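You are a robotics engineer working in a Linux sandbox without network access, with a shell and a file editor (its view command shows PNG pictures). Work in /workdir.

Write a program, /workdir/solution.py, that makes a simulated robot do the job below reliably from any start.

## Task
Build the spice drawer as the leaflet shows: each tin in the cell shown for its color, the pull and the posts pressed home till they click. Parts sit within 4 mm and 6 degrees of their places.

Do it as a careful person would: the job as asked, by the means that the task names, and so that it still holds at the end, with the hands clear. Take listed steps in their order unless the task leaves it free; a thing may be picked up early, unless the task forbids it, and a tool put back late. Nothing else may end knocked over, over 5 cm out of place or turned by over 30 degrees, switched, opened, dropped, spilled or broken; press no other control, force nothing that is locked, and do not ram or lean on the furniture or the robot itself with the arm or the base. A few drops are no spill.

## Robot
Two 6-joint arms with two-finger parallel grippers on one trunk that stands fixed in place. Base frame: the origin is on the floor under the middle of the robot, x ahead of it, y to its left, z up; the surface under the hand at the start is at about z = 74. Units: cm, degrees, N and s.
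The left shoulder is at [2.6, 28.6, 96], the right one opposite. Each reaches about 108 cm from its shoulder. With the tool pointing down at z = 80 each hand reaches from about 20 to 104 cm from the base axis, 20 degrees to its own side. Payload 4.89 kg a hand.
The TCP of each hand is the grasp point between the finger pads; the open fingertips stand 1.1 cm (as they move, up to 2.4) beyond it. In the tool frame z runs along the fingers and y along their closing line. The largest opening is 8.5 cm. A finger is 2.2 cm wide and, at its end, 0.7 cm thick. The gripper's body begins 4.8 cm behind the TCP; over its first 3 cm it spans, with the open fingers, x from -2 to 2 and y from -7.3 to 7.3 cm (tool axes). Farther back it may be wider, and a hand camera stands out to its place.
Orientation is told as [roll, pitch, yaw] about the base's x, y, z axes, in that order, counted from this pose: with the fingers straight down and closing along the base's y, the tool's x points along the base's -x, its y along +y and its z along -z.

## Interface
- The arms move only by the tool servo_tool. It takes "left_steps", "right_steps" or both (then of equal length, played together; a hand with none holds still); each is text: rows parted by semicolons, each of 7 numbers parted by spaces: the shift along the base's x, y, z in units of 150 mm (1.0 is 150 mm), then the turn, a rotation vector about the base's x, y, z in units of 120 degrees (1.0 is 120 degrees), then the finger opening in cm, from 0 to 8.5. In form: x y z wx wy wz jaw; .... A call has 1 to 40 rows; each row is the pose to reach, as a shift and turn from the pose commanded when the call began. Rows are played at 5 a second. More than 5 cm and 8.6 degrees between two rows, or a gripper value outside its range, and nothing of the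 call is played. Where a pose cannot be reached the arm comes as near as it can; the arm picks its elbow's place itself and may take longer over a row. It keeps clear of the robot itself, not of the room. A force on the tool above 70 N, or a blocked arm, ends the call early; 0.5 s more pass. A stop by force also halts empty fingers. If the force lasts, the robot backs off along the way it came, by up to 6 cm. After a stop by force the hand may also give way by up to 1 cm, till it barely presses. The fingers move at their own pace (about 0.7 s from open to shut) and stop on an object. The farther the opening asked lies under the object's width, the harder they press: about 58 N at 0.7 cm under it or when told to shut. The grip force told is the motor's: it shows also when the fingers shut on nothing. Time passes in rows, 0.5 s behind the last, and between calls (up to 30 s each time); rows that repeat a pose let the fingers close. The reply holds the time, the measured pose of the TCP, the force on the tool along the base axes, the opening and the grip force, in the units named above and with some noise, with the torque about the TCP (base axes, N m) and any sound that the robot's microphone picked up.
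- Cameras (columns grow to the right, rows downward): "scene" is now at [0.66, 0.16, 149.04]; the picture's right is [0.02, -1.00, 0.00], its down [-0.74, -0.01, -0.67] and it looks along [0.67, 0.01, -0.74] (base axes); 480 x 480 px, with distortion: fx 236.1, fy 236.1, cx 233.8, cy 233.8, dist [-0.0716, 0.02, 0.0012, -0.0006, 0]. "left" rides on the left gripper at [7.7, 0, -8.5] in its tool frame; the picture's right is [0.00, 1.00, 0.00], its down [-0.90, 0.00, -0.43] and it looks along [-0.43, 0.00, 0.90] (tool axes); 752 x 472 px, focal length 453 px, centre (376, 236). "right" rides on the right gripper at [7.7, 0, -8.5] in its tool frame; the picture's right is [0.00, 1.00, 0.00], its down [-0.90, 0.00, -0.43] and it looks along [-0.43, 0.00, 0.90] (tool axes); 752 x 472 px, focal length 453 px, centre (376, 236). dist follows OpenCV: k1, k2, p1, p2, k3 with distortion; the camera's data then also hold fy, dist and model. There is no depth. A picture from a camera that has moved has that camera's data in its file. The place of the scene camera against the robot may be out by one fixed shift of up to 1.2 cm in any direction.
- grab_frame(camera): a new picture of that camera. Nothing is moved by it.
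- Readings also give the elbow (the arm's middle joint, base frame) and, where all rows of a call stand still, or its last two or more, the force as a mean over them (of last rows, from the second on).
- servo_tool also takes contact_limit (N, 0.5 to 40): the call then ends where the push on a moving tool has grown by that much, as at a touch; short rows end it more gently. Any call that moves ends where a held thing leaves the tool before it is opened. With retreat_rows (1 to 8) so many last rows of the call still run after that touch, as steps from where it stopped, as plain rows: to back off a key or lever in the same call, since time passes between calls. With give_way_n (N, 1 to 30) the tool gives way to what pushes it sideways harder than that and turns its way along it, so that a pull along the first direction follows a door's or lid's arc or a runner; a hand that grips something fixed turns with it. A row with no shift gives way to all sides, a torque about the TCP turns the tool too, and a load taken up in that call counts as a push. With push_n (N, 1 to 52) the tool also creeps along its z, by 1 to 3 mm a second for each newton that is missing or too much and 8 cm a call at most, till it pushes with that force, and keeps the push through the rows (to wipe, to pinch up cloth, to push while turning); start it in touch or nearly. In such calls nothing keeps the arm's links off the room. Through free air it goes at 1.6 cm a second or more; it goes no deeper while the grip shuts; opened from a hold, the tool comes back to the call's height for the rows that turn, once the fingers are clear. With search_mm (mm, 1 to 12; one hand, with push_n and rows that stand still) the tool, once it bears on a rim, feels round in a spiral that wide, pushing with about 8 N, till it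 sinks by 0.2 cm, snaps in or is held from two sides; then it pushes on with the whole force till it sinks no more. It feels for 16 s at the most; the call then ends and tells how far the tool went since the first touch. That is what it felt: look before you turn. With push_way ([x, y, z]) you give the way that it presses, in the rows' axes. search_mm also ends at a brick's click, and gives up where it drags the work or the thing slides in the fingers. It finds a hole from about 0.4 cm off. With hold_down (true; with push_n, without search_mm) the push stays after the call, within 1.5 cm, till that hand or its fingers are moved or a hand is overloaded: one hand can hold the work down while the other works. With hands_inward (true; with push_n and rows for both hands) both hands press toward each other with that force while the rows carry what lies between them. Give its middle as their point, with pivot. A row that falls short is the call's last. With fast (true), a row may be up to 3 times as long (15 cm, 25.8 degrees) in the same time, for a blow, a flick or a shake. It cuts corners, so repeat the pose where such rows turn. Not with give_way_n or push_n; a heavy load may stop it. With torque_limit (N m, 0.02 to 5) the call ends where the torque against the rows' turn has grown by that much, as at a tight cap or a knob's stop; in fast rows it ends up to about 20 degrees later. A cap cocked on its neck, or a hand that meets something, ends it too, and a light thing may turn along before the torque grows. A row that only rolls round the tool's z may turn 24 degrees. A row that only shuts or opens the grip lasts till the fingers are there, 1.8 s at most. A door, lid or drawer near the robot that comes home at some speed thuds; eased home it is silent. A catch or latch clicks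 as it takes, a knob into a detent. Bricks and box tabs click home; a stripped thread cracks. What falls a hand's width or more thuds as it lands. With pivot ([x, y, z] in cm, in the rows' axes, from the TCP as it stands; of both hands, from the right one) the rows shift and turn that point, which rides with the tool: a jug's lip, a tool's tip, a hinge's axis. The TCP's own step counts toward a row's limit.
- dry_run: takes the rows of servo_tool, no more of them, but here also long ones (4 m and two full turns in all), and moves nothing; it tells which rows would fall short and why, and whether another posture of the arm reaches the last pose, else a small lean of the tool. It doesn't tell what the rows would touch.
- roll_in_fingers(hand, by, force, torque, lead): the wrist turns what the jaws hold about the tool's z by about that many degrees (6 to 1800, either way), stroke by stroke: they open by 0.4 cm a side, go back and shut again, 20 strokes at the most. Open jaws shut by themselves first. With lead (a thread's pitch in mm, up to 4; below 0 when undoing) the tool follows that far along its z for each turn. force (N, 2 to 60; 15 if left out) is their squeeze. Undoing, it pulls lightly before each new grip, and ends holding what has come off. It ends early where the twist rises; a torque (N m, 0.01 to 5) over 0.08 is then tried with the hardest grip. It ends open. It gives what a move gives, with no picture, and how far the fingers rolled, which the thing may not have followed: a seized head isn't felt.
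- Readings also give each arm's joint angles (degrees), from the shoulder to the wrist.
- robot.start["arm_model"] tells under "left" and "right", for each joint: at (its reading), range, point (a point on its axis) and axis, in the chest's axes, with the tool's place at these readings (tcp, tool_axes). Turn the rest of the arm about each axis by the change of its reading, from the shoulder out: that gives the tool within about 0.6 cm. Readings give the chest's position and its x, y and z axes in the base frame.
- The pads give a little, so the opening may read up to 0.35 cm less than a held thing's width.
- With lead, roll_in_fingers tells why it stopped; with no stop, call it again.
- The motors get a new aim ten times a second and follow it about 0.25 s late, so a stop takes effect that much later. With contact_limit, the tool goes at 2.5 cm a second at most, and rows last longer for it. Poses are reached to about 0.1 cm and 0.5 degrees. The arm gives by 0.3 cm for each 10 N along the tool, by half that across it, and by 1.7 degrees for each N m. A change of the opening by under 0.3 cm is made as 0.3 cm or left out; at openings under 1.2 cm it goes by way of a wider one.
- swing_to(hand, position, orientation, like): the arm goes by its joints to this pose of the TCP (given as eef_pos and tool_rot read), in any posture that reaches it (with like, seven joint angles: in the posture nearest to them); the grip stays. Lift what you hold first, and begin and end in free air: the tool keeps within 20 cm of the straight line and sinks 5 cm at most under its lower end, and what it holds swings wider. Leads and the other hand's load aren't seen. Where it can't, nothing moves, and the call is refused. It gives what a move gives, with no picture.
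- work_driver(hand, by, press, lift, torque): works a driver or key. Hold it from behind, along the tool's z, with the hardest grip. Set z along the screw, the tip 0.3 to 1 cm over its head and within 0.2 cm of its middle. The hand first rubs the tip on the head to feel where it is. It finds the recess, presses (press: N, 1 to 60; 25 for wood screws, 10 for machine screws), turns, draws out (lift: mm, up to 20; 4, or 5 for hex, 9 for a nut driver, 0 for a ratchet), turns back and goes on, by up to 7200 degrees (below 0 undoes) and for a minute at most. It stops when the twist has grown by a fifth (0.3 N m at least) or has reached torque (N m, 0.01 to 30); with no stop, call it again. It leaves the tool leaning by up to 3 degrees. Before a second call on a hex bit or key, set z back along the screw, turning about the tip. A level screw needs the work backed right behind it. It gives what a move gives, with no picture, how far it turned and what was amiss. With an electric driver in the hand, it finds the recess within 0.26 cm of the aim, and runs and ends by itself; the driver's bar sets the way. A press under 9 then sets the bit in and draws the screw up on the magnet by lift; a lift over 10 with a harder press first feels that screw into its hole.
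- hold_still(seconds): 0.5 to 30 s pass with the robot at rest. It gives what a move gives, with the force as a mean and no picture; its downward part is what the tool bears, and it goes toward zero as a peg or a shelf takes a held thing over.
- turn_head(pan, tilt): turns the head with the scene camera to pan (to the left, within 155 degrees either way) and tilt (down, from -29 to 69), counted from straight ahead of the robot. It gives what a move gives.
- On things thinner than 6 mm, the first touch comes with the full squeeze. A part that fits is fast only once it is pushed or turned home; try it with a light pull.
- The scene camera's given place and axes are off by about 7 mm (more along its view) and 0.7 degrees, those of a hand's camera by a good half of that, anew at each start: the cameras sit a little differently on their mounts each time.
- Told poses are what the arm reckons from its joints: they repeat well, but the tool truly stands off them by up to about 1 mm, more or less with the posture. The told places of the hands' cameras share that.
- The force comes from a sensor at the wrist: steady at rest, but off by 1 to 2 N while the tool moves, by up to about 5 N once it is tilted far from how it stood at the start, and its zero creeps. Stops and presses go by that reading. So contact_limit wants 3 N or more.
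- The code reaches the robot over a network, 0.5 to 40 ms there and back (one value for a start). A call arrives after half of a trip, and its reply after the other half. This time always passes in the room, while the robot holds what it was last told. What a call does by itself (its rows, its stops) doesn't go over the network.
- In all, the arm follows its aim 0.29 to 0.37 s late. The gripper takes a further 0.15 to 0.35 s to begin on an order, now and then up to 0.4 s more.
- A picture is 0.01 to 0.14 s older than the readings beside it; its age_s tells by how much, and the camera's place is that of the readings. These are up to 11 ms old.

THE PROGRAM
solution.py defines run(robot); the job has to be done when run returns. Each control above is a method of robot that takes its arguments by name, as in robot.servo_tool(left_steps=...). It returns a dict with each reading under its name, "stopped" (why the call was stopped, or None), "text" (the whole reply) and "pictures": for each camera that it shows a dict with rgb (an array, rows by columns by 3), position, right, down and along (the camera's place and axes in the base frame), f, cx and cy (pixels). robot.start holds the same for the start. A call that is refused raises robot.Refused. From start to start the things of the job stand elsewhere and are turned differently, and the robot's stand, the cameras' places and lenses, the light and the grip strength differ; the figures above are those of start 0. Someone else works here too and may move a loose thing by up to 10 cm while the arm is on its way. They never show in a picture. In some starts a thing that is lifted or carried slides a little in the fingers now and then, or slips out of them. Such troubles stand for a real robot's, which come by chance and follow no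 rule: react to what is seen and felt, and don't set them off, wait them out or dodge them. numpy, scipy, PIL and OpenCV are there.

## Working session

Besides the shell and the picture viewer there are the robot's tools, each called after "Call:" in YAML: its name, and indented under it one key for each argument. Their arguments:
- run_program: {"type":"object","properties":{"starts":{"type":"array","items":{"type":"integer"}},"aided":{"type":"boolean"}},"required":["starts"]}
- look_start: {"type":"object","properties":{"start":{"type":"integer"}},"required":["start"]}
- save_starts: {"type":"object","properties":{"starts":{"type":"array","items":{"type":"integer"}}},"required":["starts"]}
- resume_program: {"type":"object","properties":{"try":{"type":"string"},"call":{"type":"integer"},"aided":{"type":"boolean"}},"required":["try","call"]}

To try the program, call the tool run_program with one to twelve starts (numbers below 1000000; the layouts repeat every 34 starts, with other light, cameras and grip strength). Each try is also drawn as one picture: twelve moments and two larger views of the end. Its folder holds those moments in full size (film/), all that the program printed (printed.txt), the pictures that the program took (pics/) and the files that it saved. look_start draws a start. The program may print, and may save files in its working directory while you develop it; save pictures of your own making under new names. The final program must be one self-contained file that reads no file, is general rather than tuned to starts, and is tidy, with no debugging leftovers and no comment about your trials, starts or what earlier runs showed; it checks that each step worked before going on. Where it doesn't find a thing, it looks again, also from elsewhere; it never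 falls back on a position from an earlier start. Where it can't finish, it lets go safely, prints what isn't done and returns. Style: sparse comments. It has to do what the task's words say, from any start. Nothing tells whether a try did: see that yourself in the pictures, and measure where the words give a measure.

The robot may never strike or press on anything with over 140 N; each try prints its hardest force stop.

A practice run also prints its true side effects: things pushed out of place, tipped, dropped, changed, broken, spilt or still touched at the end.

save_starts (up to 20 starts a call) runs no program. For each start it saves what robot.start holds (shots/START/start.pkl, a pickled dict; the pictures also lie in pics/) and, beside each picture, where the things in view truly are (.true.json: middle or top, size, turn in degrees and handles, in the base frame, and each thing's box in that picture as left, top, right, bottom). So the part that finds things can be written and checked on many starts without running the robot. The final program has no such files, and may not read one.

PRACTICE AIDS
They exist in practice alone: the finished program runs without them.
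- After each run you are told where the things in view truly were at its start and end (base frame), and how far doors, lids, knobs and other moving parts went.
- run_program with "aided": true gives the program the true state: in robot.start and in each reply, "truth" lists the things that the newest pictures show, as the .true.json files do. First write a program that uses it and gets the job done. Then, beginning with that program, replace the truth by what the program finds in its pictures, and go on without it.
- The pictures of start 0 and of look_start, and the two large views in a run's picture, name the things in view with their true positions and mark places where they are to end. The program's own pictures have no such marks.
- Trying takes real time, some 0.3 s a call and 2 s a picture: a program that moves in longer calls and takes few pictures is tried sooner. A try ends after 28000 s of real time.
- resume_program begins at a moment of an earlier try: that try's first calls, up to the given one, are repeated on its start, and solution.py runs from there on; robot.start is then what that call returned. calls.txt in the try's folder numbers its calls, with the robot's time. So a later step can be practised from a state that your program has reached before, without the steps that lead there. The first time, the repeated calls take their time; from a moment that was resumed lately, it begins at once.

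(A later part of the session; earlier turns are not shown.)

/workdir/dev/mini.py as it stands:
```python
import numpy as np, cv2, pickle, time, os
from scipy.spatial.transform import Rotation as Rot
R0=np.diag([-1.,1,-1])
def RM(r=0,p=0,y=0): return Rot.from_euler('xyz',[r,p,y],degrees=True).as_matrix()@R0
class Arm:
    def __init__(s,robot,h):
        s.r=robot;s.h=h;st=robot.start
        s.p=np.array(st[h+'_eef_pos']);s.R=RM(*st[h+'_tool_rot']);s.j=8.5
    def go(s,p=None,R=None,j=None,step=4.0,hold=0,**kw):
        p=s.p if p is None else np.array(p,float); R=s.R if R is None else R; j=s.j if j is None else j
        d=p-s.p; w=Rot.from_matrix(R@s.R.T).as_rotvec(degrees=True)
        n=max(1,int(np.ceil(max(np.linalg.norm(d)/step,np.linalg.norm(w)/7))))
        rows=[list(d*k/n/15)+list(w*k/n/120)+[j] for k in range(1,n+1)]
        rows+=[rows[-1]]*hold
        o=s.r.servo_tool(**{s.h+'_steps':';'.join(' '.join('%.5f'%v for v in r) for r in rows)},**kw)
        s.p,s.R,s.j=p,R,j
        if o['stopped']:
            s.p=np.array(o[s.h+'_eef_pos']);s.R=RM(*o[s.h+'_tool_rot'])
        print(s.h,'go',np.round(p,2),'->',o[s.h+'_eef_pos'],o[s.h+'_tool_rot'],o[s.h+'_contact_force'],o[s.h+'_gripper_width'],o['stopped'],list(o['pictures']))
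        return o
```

View /workdir/tmp/v.png

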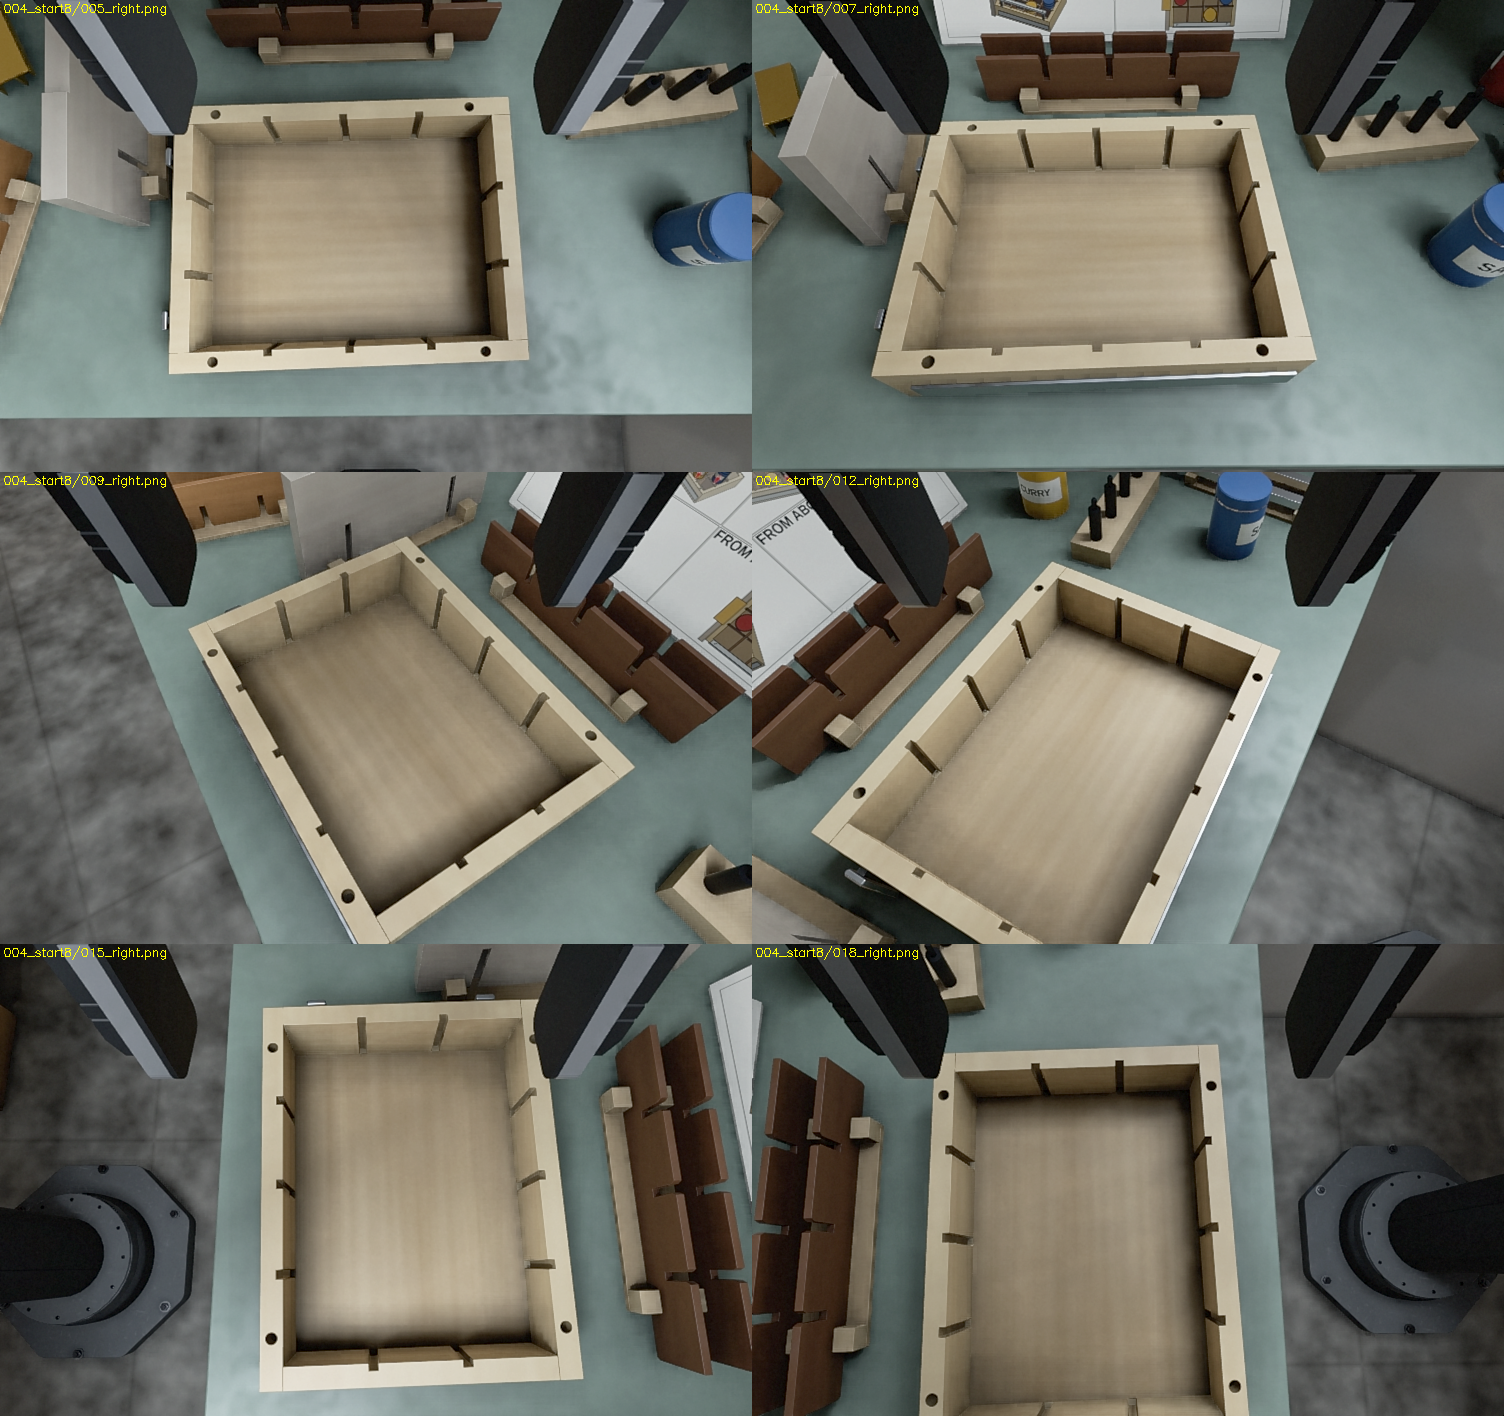

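View /workdir/tmp/v2.png

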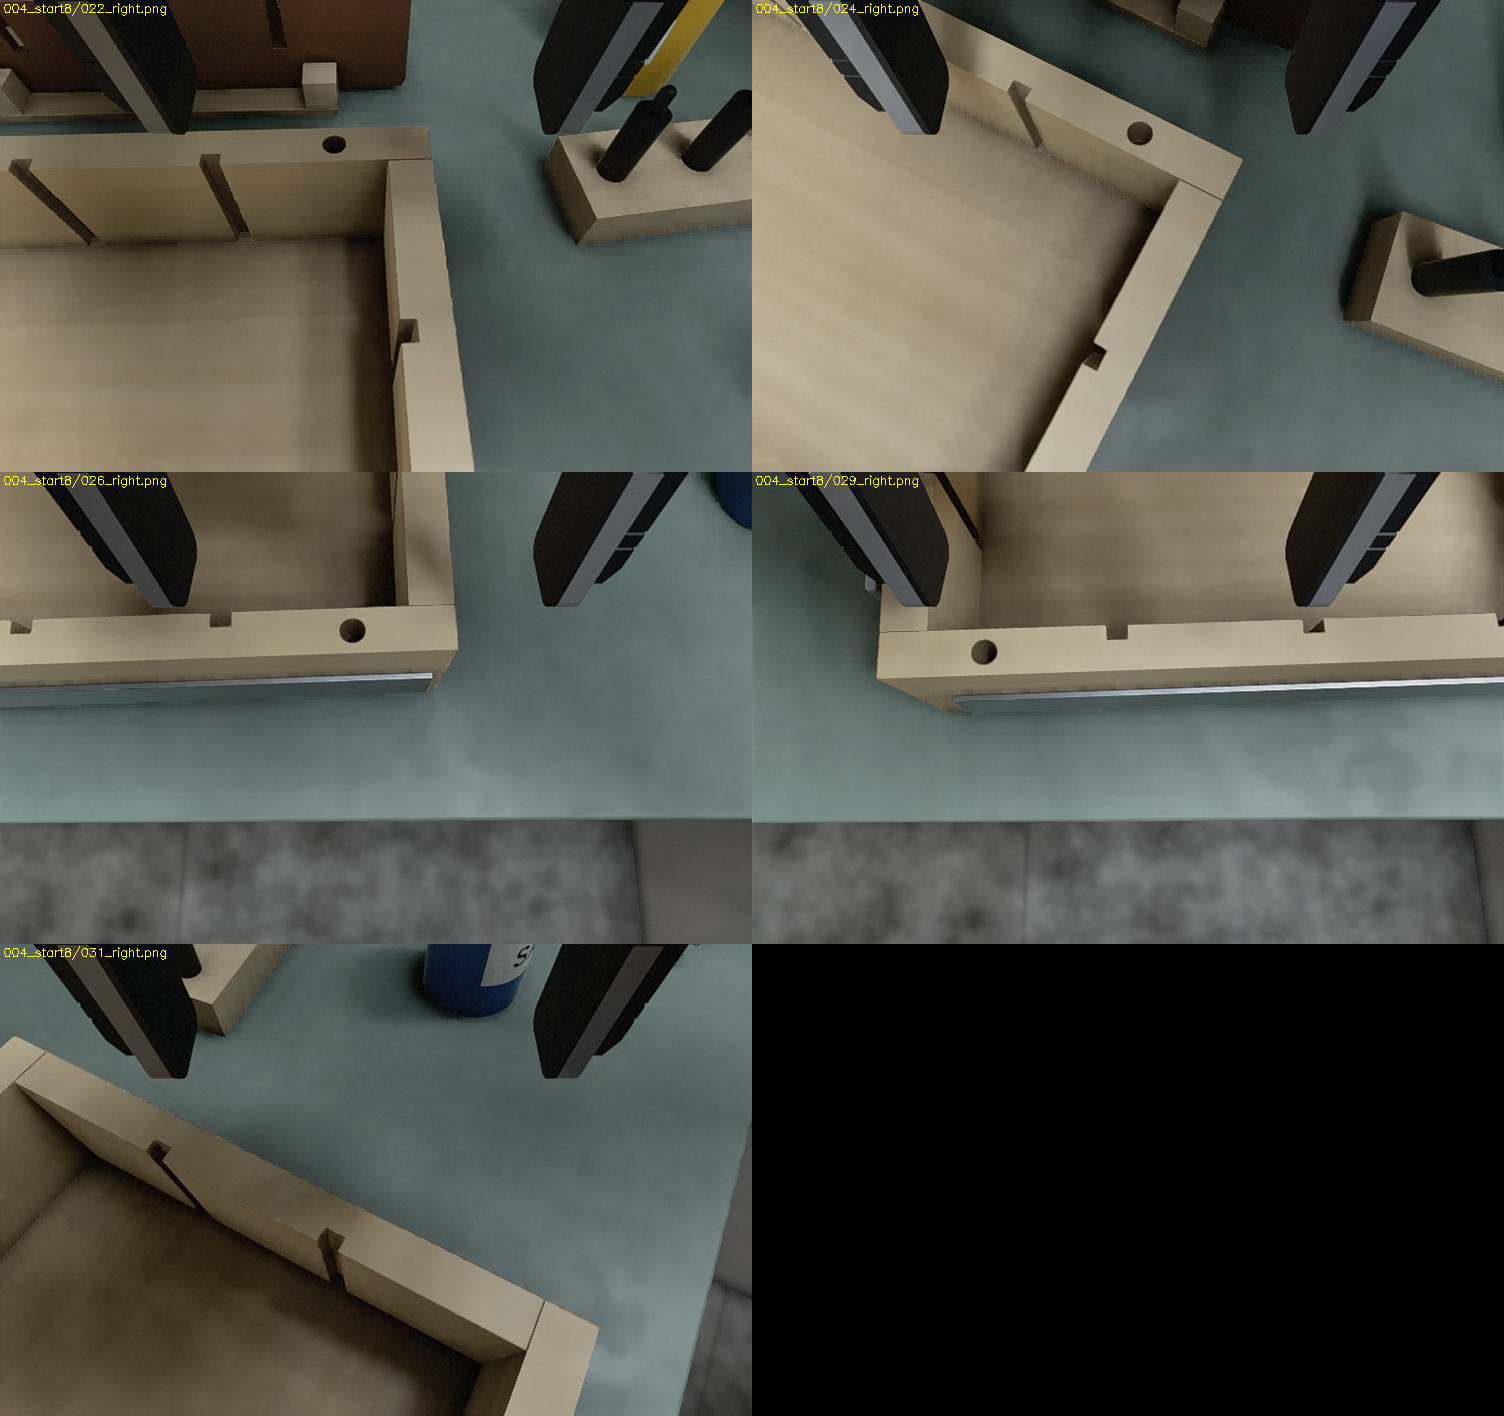

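View /workdir/tmp/v3.png

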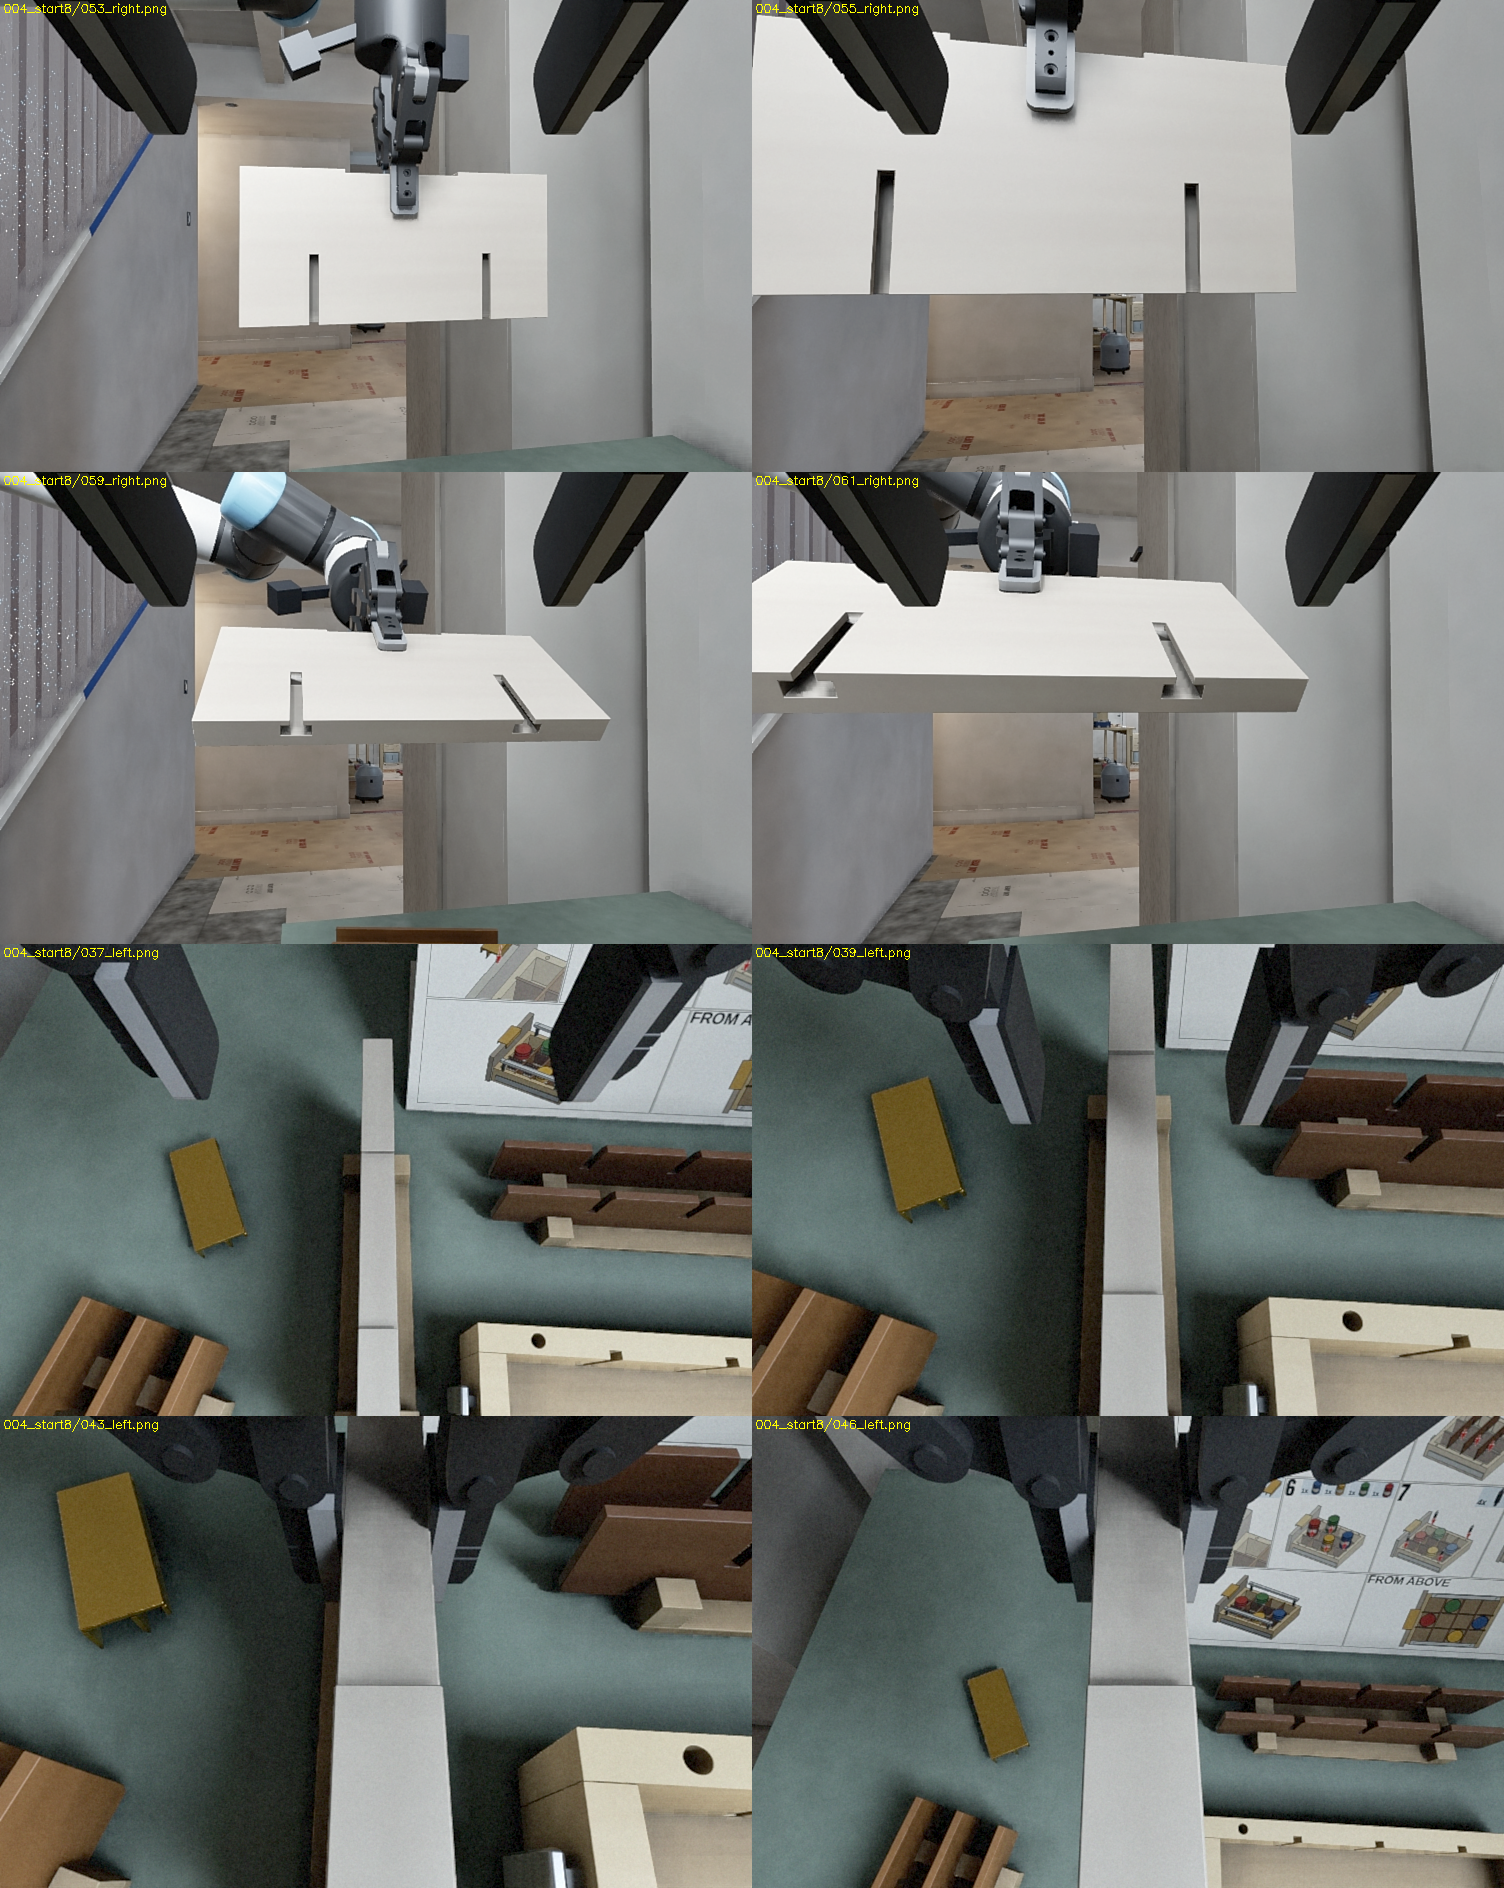

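```bash
cd /workdir; cat > dev/vis0.py <<'E'
import numpy as np, cv2, json, glob
from scipy.spatial.transform import Rotation as Rot
from scipy.optimize import least_squares
np.set_printoptions(precision=3,suppress=True,linewidth=200)
class V:
    def __init__(s,f):
        j=json.load(open(f[:-4]+'.json'));s.name=f
        s.rgb=cv2.imread(f)[...,::-1].copy();s.im=cv2.GaussianBlur(s.rgb.astype(np.float32),(0,0),0.7)
        R=np.array([j['right'],j['down'],j['along']]).T;U,_,W=np.linalg.svd(R);s.R0=U@W;s.p0=np.array(j['position']);s.f0=j['f'];s.c=np.array([j['cx'],j['cy']])
        s.cal(np.zeros(7))
    def cal(s,d):
        s.R=s.R0@Rot.from_rotvec(d[3:6],degrees=True).as_matrix();s.p=s.p0+s.R0@d[:3];s.f=s.f0*(1+d[6]/100)
    def pr(s,P):
        Q=(P-s.p)@s.R
        return Q[...,:2]/np.maximum(Q[...,2:],1e-3)*s.f+s.c-0.5
    def ray(s,u):
        d=np.append((np.array(u)+0.5-s.c)/s.f,1)@s.R.T;return d/np.linalg.norm(d)
    def rect(s,O,U,Vv,ur,vr,res):
        a=np.arange(ur[0],ur[1],res)+res/2;b=np.arange(vr[1],vr[0],-res)-res/2
        P=O+a[None,:,None]*U+b[:,None,None]*Vv;q=s.pr(P).astype(np.float32)
        return cv2.remap(s.rgb,q[...,0],q[...,1],cv2.INTER_CUBIC)
def grid(im,ur,vr,res,st=0.5,g=0.7):
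    im=np.ascontiguousarray((255*(im[...,::-1]/255.)**g).astype(np.uint8));o=im.copy()
    for u in np.arange(np.ceil(ur[0]/st)*st,ur[1],st):
        x=int((u-ur[0])/res);cv2.line(o,(x,0),(x,o.shape[0]),(255,0,255),1)
        if abs(u-round(u))<1e-6: cv2.putText(im,'%g'%round(u),(x+2,12),0,0.4,(0,255,255));cv2.putText(o,'%g'%round(u),(x+2,12),0,0.4,(0,255,255))
    for v in np.arange(np.ceil(vr[0]/st)*st,vr[1],st):
        y=int((vr[1]-v)/res);cv2.line(o,(0,y),(o.shape[1],y),(255,0,255),1)
        if abs(v-round(v))<1e-6: cv2.putText(im,'%g'%round(v),(2,y-2),0,0.4,(0,255,255));cv2.putText(o,'%g'%round(v),(2,y-2),0,0.4,(0,255,255))
    return cv2.addWeighted(im,0.7,o,0.3,0)
def fingers(v,q):
    x,y=q[...,0],q[...,1]
    return (y>325)&((x<240)|(x>520))
def search(v,A,B,rng):
    a,b=v.pr(A),v.pr(B);t=b-a;L=np.linalg.norm(t,axis=1,keepdims=True);t/=L+1e-9;n=np.stack([-t[:,1],t[:,0]],1)
    s=np.arange(-rng-1,rng+1.01,0.5);k=np.linspace(0.1,0.9,7)
    q=(a[:,None,None]+(b-a)[:,None,None]*k[None,:,None,None]+n[:,None,None]*s[None,None,:,None]).astype(np.float32)
    pf=cv2.remap(v.im,q[...,0].reshape(len(a),-1),q[...,1].reshape(len(a),-1),cv2.INTER_LINEAR).reshape(len(a),7,len(s),3).mean(1)
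    g=np.linalg.norm(pf[:,2:]-pf[:,:-2],axis=2);s=s[1:-1]
    i=np.clip((g*np.exp(-0.5*(s/rng)**2)).argmax(1),1,len(s)-2);r=np.arange(len(a))
    y0,y1,y2=g[r,i-1],g[r,i],g[r,i+1];o=s[i]+0.25*(y0-y2)/np.minimum(y0-2*y1+y2,-1e-6)
    m=(a+b)/2
    ok=(y1>=y0)&(y1>=y2)&(y1>5)&(m[:,0]>10)&(m[:,0]<742)&(m[:,1]>10)&(m[:,1]<462)&~fingers(v,m)
    return m+n*o[:,None],n,ok
def fit(views,model,x0,free,cal,freecal,rngs=(12,6,3,2,2),verbose=True):
    x=np.array(x0,float);cal=np.array(cal,float)
    for rng in rngs:
        obs=[]
        for v in views:
            v.cal(cal);A,B=model(x);q,n,ok=search(v,A,B,rng);obs.append((q,n,ok))
        def res(z,split=False):
            xx=x.copy();xx[free]=z[:len(free)];c=cal.copy();c[freecal]=z[len(free):]
            A,B=model(xx);M=(A+B)/2;out=[]
            for v,(q,n,ok) in zip(views,obs):
                v.cal(c);out.append(((v.pr(M)-q)*n).sum(1)[ok])
            return out if split else np.concatenate(out)
        r=least_squares(res,np.r_[x[free],cal[freecal]],loss='cauchy',f_scale=max(0.3,rng/6))
        x[free]=r.x[:len(free)];cal[freecal]=r.x[len(free):]
    if verbose: print('med res',[round(float(np.median(np.abs(e))),2) if len(e) else None for e in res(r.x,True)])
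    return x,cal
def seg(a,b,n):
    a,b=np.array(a,float),np.array(b,float);k=np.linspace(0,1,n+1)[:,None];P=a+(b-a)*k
    return [(P[i],P[i+1]) for i in range(n)]
def place(S,x):
    S=np.array(S);R=Rot.from_euler('z',x[3],degrees=True).as_matrix();S=S@R.T+x[:3];return S[:,0],S[:,1]
def draw(v,A,B,sc=2):
    im=cv2.resize(v.rgb[...,::-1],None,fx=sc,fy=sc,interpolation=cv2.INTER_CUBIC);im=(255*(im/255.)**0.7).astype(np.uint8)
    for a,b in zip(v.pr(A),v.pr(B)):
        if max(abs(a).max(),abs(b).max())<3000: cv2.line(im,tuple(np.round(((a+.5)*sc-.5)*16).astype(int)),tuple(np.round(((b+.5)*sc-.5)*16).astype(int)),(0,0,255),1,cv2.LINE_AA,4)
    return im
E
cat > dev/m1.py <<'E'
import sys; sys.path.insert(0,'dev')
from vis0 import *
F=sorted(glob.glob('runs/004_start8/pics/*right.png'))[1:12]
vs=[V(f) for f in F]
def model(x):
    S=[]
    for a,b in((x[4],x[5]),(x[6],x[7])):
        for s in(1,-1):
            S+=seg((-a+.3,s*b,0),(a-.3,s*b,0),20)+seg((s*a,-b+.3,0),(s*a,b-.3,0),15)
    return place(S,x)
x0=[69.6,4.9,80.2,-88,15,11.5,13.2,9.7]
x,cal=fit(vs[:6],model,x0,[0,1,3],np.zeros(7),[0,1,2,3,4,5],(10,8,6,3))
print(x,cal)
x,cal=fit(vs,model,x,[0,1,3,6,7],cal,[0,1,2,3,4,5],(6,3,2,2));print(x,cal)
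x,cal=fit(vs,model,x,[0,1,2,3,4,5,6,7],cal,[0,1,2,3,4,5],(3,2,2));print(x,cal)
x,cal=fit(vs,model,x,[0,1,2,3,4,5,6,7],cal,[0,1,2,3,4,5,6],(3,2,2));print(x,cal)
np.save('tmp/cal8r.npy',np.r_[x,cal])
for v in vs:
    xx,_=fit([v],model,x,[0,1,2,3],cal,[],(2,2));print(xx[:4]-x[:4])
R=Rot.from_euler('z',x[3],degrees=True).as_matrix()
ur,vr=(-17,17),(-13,13)
cv2.imwrite('tmp/v.png',grid(vs[0].rect(x[:3],R[:,0],R[:,1],ur,vr,0.02),ur,vr,0.02,1))
E
python3 dev/m1.py
```

```text
med res [0.57, 0.42, 0.19, 1.32, 0.47, 0.29]
[ 69.656   4.373  80.2   -88.317  15.     11.5    13.2     9.7  ] [-0.027 -0.279 -0.073  0.17  -0.685  0.254  0.   ]
med res [0.13, 0.55, 0.22, 0.57, 0.11, 0.15, 0.2, 0.14, 1.51, 0.15, 0.01]
[ 69.691   4.33   80.2   -89.422  15.     11.5    13.25    9.859] [ 0.026 -0.515 -0.122 -0.19  -0.846  1.347  0.   ]
med res [0.09, 0.09, 0.13, 0.18, 0.1, 0.1, 0.31, 0.08, 0.82, 0.11, 0.23]
[ 69.577   4.352  80.209 -88.242  14.51   11.231  12.926   9.628] [-0.104 -0.328  0.704  0.14  -0.562  0.207  0.   ]
med res [0.08, 0.09, 0.13, 0.12, 0.1, 0.1, 0.18, 0.11, 0.07, 0.07, 0.27]
[ 69.563   4.354  80.177 -88.049  14.471  11.205  12.895   9.606] [-0.115 -0.36   0.54   0.101 -0.524  0.012  0.809]
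med res [0.09]
[ 0.     0.005 -0.003 -0.006]
med res [0.08]
[-0.013  0.001  0.015  0.012]
med res [0.11]
[ 0.015  0.007 -0.019  0.028]
med res [0.06]
[-0.023  0.032  0.039  0.004]
med res [0.07]
[-0.001 -0.003 -0.016 -0.002]
med res [0.08]
[ 0.003 -0.013  0.001 -0.002]
med res [0.16]
[ 0.01  -0.005 -0.008  0.026]
med res [0.11]
[-0.067  0.012  0.156  0.009]
med res [0.04]
[ 0.014  0.006 -0.046  0.027]
med res [None]
[   5007.665 -146864.898     -12.536      -0.359]
med res [None]
[-61.806  -2.11   -0.015  -0.008]
```

View /workdir/tmp/v.png

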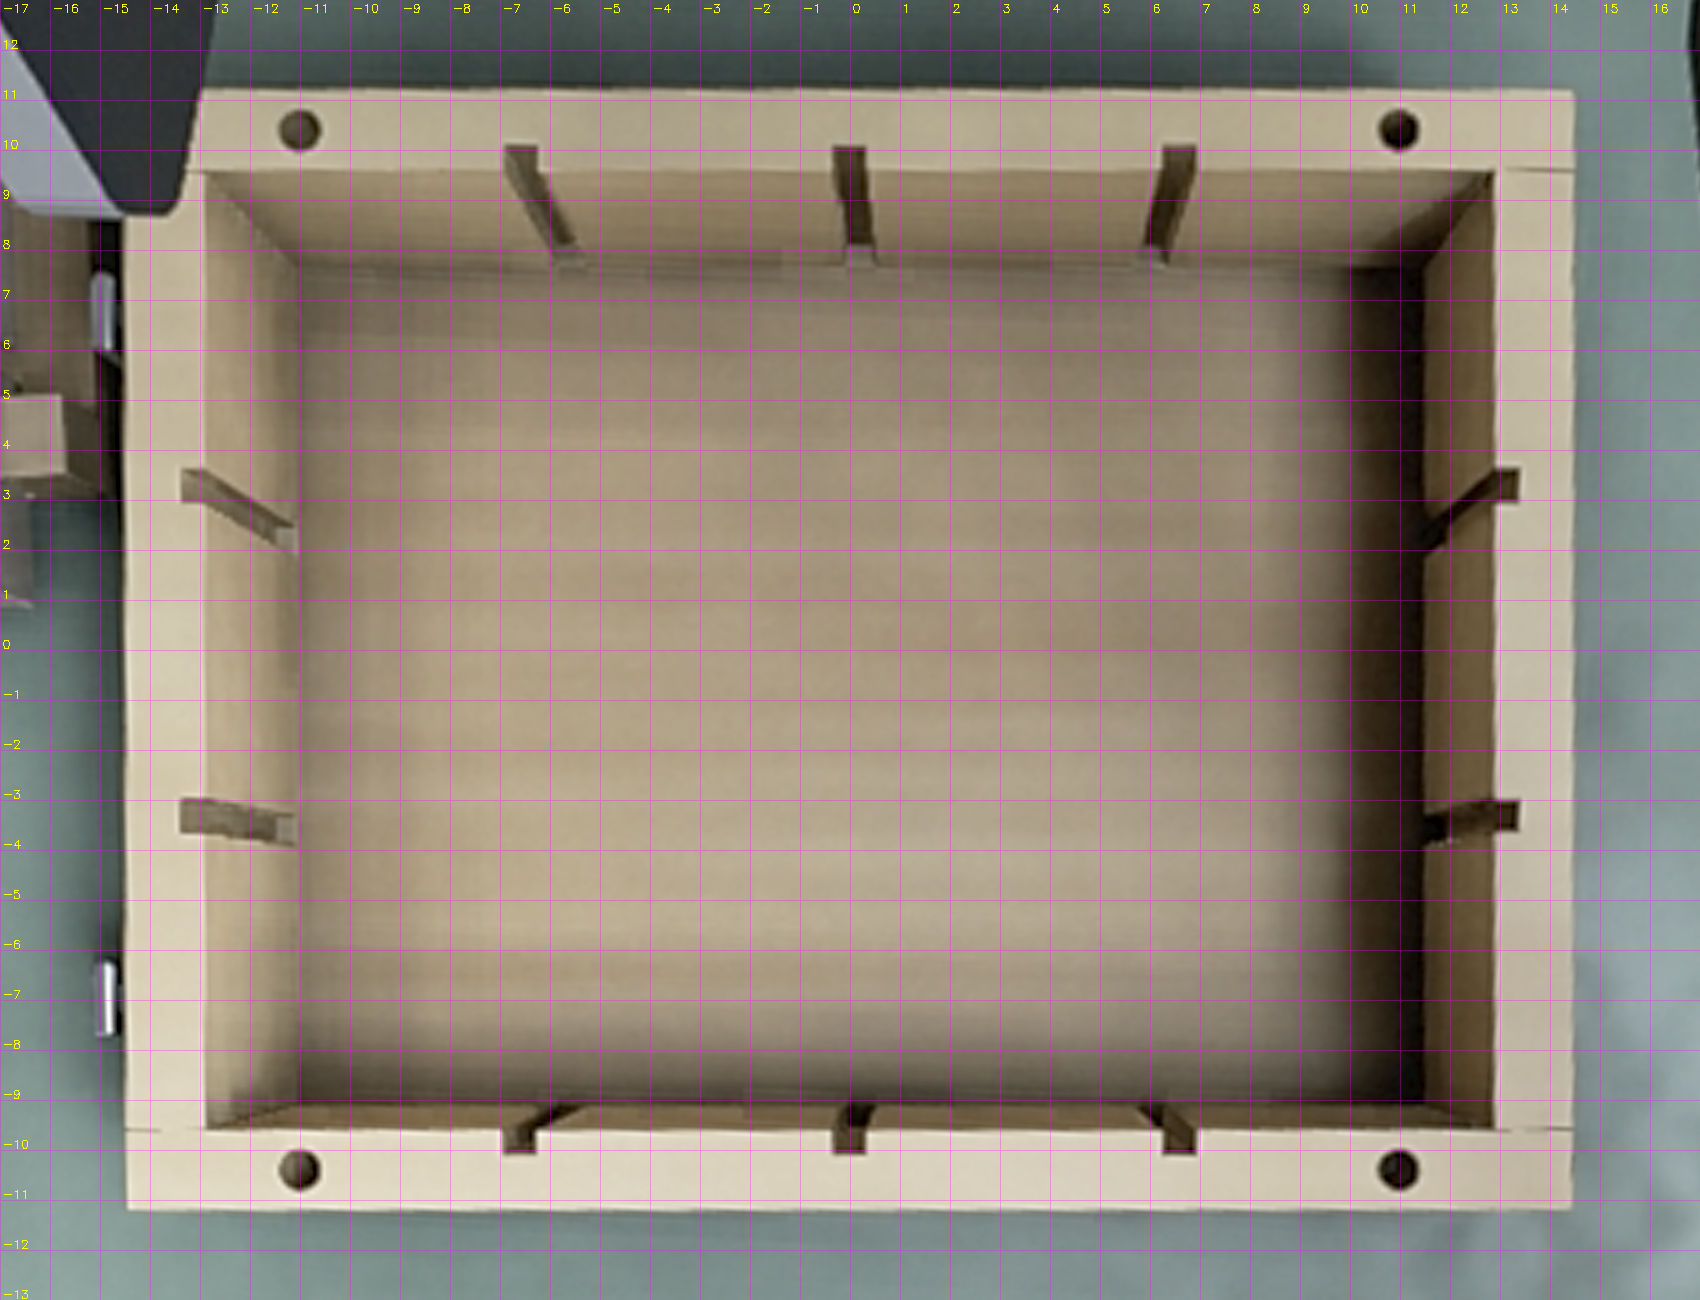

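```bash
cd /workdir; cat dev/mini.py > solution.py; cat >> solution.py <<'E'
def look(A,target,dist,az,el,flip=False):
    a,e=np.radians([az,el]);al=np.array([np.cos(a)*np.cos(e),np.sin(a)*np.cos(e),-np.sin(e)])
    R=RM(0,-(64.5-el),az)
    c=np.array(target)-dist*al
    o=A.go(c-R@np.array([7.7,0,-8.5]),R,hold=2)
    if np.linalg.norm(A.p-o[A.h+'_eef_pos'])>0.5: print(o['text']); A.p=np.array(o[A.h+'_eef_pos']);A.R=RM(*o[A.h+'_tool_rot'])
    A.r.grab_frame(camera=A.h)
def run(robot):
    L=Arm(robot,'left');Rr=Arm(robot,'right')
    print(robot.dry_run(right_steps='1 0 0 0 0 0 8.5;4 0 0 0 0 0 8.5'))
    print(robot.dry_run(right_steps='1 0 0 0 0 0 8.5'))
    robot.turn_head(pan=-50,tilt=35);robot.grab_frame(camera='scene')
    robot.turn_head(pan=50,tilt=35);robot.grab_frame(camera='scene')
    robot.turn_head(pan=0,tilt=45)
    # post
    Rr.go([82.1,-18.7,95],RM(0,0,8),j=4);robot.grab_frame(camera='right')
    Rr.go([82.1,-18.7,85]);robot.grab_frame(camera='right')
    Rr.go([82.1,-18.7,80.4],step=1);robot.grab_frame(camera='right');Rr.go(j=0,hold=5);robot.grab_frame(camera='right')
    Rr.go([82.1,-18.7,85],step=1);Rr.go([70,-10,100],RM(0,0,0));robot.grab_frame(camera='right')
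    Rr.go([80.4,-6.3,87]);robot.grab_frame(camera='right')
    Rr.go([65,-10,108],RM(0,0,90))
    L.go([60,25,108],RM(0,0,-90))
    look(L,(65,-10,105),16,-85,0)
    look(L,(65,-10,105),16,-70,20)
    L.go([60,25,108],RM(0,0,0))
    Rr.go([82.1,-18.7,88],RM(0,0,8));Rr.go([82.1,-18.7,84]);Rr.go([82.1,-18.7,80.4],step=.5,contact_limit=8);Rr.go(j=4,hold=4);Rr.go([82.1,-18.7,100],j=8.5)
    for t,d,az,el in[((83,-25,78),22,0,50),((83,-25,78),22,-60,60),((71,-39,77),30,0,80),((71,-39,77),30,80,65),((82,-39,77),18,0,75),((69.5,-28,80),22,-30,50),((90,3.7,78),26,0,45),((90,-4,78),20,30,50)]:
        look(Rr,t,d,az,el)
    Rr.go([60,-30,108],RM(0,0,0))
    # pull
    L.go([89,39.3,100],RM(0,0,28));robot.grab_frame(camera='left')
    L.go([89,39.3,85],RM(0,0,28),j=6);robot.grab_frame(camera='left')
    L.go([89,39.3,76.8],step=1);L.go(j=0,hold=5);robot.grab_frame(camera='left')
    L.go([89,39.3,100]);robot.grab_frame(camera='left');L.go([65,20,108],RM(0,0,-90))
    Rr.go([60,-20,108],RM(0,0,90))
    look(Rr,(65,15.5,106.5),15,90,0)
    look(Rr,(65,15.5,106.5),15,70,-15)
    L.go([65,20,108],RM(-60,0,0))
    look(Rr,(65,18.5,107),15,85,-10)
    Rr.go([60,-20,108],RM(0,0,90))
    L.go([65,20,108],RM(0,0,0))
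    L.go([89,39.3,100],RM(0,0,28));L.go([89,39.3,79]);L.go([89,39.3,76.8],step=1);L.go(j=6,hold=4);L.go([89,39.3,100],j=8.5)
    # short divider
    L.go([68.2,37.6,100],RM(0,0,-12));robot.grab_frame(camera='left');L.go([68.2,37.6,88],j=2.6);robot.grab_frame(camera='left')
    L.go([68.2,37.6,80.3],step=1);L.go(j=0,hold=5);robot.grab_frame(camera='left');L.go([68.2,37.6,85],step=1);L.go([68.2,37.6,108]);L.go([65,20,108],RM(0,0,0));robot.grab_frame(camera='left')
    look(Rr,(65,20,105),20,85,0)
    look(Rr,(71,20,104),15,85,-10)
    Rr.go([60,-20,108],RM(0,0,90));Rr.go([60,-30,108],RM(0,0,0))
    L.go([68.2,37.6,108],RM(0,0,-12));L.go([68.2,37.6,84]);L.go([68.2,37.6,80.3],step=.5,contact_limit=8);L.go(j=2.6,hold=4);L.go([68.2,37.6,100]);L.go(j=8.5)
    for t,d,az,el in[((63,19.5,78),19,-60,60),((63,19.5,78),19,0,70),((63,19.5,78),20,-20,45)]:
        look(L,t,d,az,el)
    L.go([60,25,108],RM(0,0,0))
E
```

```text
(no output)
```

Call:
run_program:
  starts: [8]

```text
start 8: the program ran to its end; ended at 158 s after 104 calls; force stops 0; side effects: none; picture: runs/005_start8/film.png
truly, at the start (base frame, cm): spice drawer box middle [69.6, 4.9, 77.1], turned -88.0 degrees; long divider middle [89.7, 3.7, 77.3], turned -88.0 degrees; long divider middle [93.3, 3.8, 77.3], turned -88.0 degrees; short divider middle [69.9, 45.0, 77.3], turned -12.0 degrees; short divider middle [69.0, 41.3, 77.3], turned -12.0 degrees; short divider middle [68.2, 37.6, 77.3], turned -12.0 degrees; slotted drawer front middle [83.2, 25.4, 80.6], turned -85.0 degrees; paprika tin middle [91.3, -41.4, 77.9], turned 90.0 degrees; basil tin middle [103.3, -28.1, 77.9], turned -111.0 degrees; curry tin middle [92.2, -23.1, 77.9], turned -167.0 degrees; salt tin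 middle [69.5, -27.9, 77.9], turned -83.0 degrees; gallery rail middle [71.3, -36.7, 76.1], turned -2.0 degrees; gallery rail middle [71.2, -40.9, 76.1], turned -2.0 degrees; edge pull middle [89.0, 39.3, 74.9], turned 118.0 degrees; rail post middle [82.1, -18.7, 78.1], turned -82.0 degrees; rail post middle [82.7, -22.8, 78.1], turned -82.0 degrees
truly, at the end (base frame, cm): spice drawer box middle [69.6, 4.9, 77.1], turned -88.0 degrees; long divider middle [89.7, 3.7, 77.3], turned -88.0 degrees; long divider middle [93.3, 3.8, 77.3], turned -88.0 degrees; short divider middle [69.9, 45.0, 77.3], turned -12.0 degrees; short divider middle [69.0, 41.3, 77.3], turned -12.0 degrees; short divider middle [68.2, 37.6, 77.3], turned -12.0 degrees; slotted drawer front middle [83.2, 25.4, 80.6], turned -85.0 degrees; paprika tin middle [91.3, -41.4, 77.9], turned 90.0 degrees; basil tin middle [103.3, -28.1, 77.9], turned -111.0 degrees; curry tin middle [92.2, -23.1, 77.9], turned -167.0 degrees; salt tin middle [69.5, -27.9, 77.9], turned -83.0 degrees; gallery rail middle [71.3, -36.7, 76.1], turned -2.0 degrees; gallery rail middle [71.2, -40.9, 76.1], turned -2.0 degrees; edge pull middle [89.0, 39.3, 74.9], turned 118.0 degrees; rail post middle [82.1, -18.6, 78.1], turned -82.0 degrees; rail post middle [82.7, -22.8, 78.1], turned -82.0 degrees
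.81 None []
left go [89.  39.3 79. ] -> [89.0, 39.33, 78.97] [0.0, 0.0, 28.0] [0.4, 0.2, 0.1] 3.81 None []
left go [89.  39.3 76.8] -> [89.0, 39.27, 76.77] [0.0, 0.0, 28.0] [-0.6, 1.0, 2.5] 3.81 None []
left go [89.  39.3 76.8] -> [88.99, 39.28, 76.77] [0.0, 0.1, 28.0] [0.5, 0.6, 0.3] 6.01 None []
left go [ 89.   39.3 100. ] -> [88.99, 39.27, 99.96] [0.0, 0.1, 28.0] [0.3, 0.0, -0.2] 8.47 None []
left go [ 68.2  37.6 100. ] -> [68.28, 37.59, 99.98] [-0.2, -0.2, -12.0] [0.5, 0.4, 0.3] 8.47 None []
left go [68.2 37.6 88. ] -> [68.24, 37.59, 88.03] [-0.3, 0.1, -12.0] [0.5, 0.2, 0.7] 2.6 None []
left go [68.2 37.6 80.3] -> [68.19, 37.58, 80.27] [-0.3, 0.1, -12.0] [0.3, 0.0, 0.7] 2.6 None []
left go [68.2 37.6 80.3] -> [68.19, 37.59, 80.26] [-0.3, 0.1, -12.0] [0.1, 0.2, 0.7] 0.59 None []
left go [68.2 37.6 85. ] -> [68.17, 37.56, 84.98] [-0.3, 0.1, -12.0] [0.3, 0.2, -0.6] 0.59 None []
left go [ 68.2  37.6 108. ] -> [68.22, 37.59, 108.0] [-0.3, 0.2, -12.0] [0.1, -0.2, -0.4] 0.59 None []
left go [ 65.  20. 108.] -> [64.98, 19.97, 108.01] [0.0, 0.1, 0.0] [0.1, 0.2, -0.1] 0.59 None []
right go [ 64.21  11.02 108.29] -> [64.24, 11.02, 108.33] [0.2, -64.5, 84.8] [0.2, -1.8, 1.8] 8.51 None []
right go [ 70.61  15.49 106.54] -> [70.58, 15.53, 106.51] [0.5, -74.5, 84.5] [1.3, -1.9, 3.3] 8.51 None []
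right go [ 60. -20. 108.] -> [59.93, -19.98, 108.05] [0.1, -0.1, 90.1] [0.2, 1.2, 0.0] 8.51 None []
right go [ 60. -30. 108.] -> [59.98, -30.0, 108.03] [0.2, -0.2, 0.2] [0.1, 0.6, 0.3] 8.51 None []
left go [ 68.2  37.6 108. ] -> [68.17, 37.57, 108.0] [-0.1, 0.1, -11.9] [0.0, 0.1, -0.4] 0.59 None []
left go [68.2 37.6 84. ] -> [68.24, 37.59, 83.99] [-0.1, 0.0, -11.9] [-0.2, 0.1, 0.0] 0.59 None []
left go [68.2 37.6 80.3] -> [68.21, 37.61, 80.25] [-0.1, 0.1, -11.9] [0.5, 0.1, 0.2] 0.59 None []
left go [68.2 37.6 80.3] -> [68.21, 37.6, 80.26] [-0.1, 0.1, -11.9] [0.1, 0.2, 0.7] 2.6 None []
left go [ 68.2  37.6 100. ] -> [68.17, 37.59, 99.98] [-0.1, 0.1, -11.9] [0.4, 0.3, 0.0] 2.6 None []
left go [ 68.2  37.6 100. ] -> [68.17, 37.58, 99.99] [-0.1, 0.1, -11.9] [0.4, 0.4, 0.1] 8.51 None []
left go [62.42 20.5  86.58] -> [62.4, 20.47, 86.56] [0.0, -4.4, -60.1] [0.4, 0.3, 0.3] 8.51 None []
left go [63.35 19.5  86.66] -> [63.41, 19.53, 86.64] [0.0, 5.6, 0.0] [-0.1, -0.6, -0.1] 8.51 None []
left go [59.2  20.88 86.7 ] -> [59.21, 20.88, 86.77] [0.3, -19.6, -20.1] [0.4, 2.2, -0.5] 8.51 None []
left go [ 60.  25. 108.] -> [59.95, 25.04, 108.07] [0.1, 0.0, 0.0] [0.2, 0.0, 0.4] 8.51 None []
```

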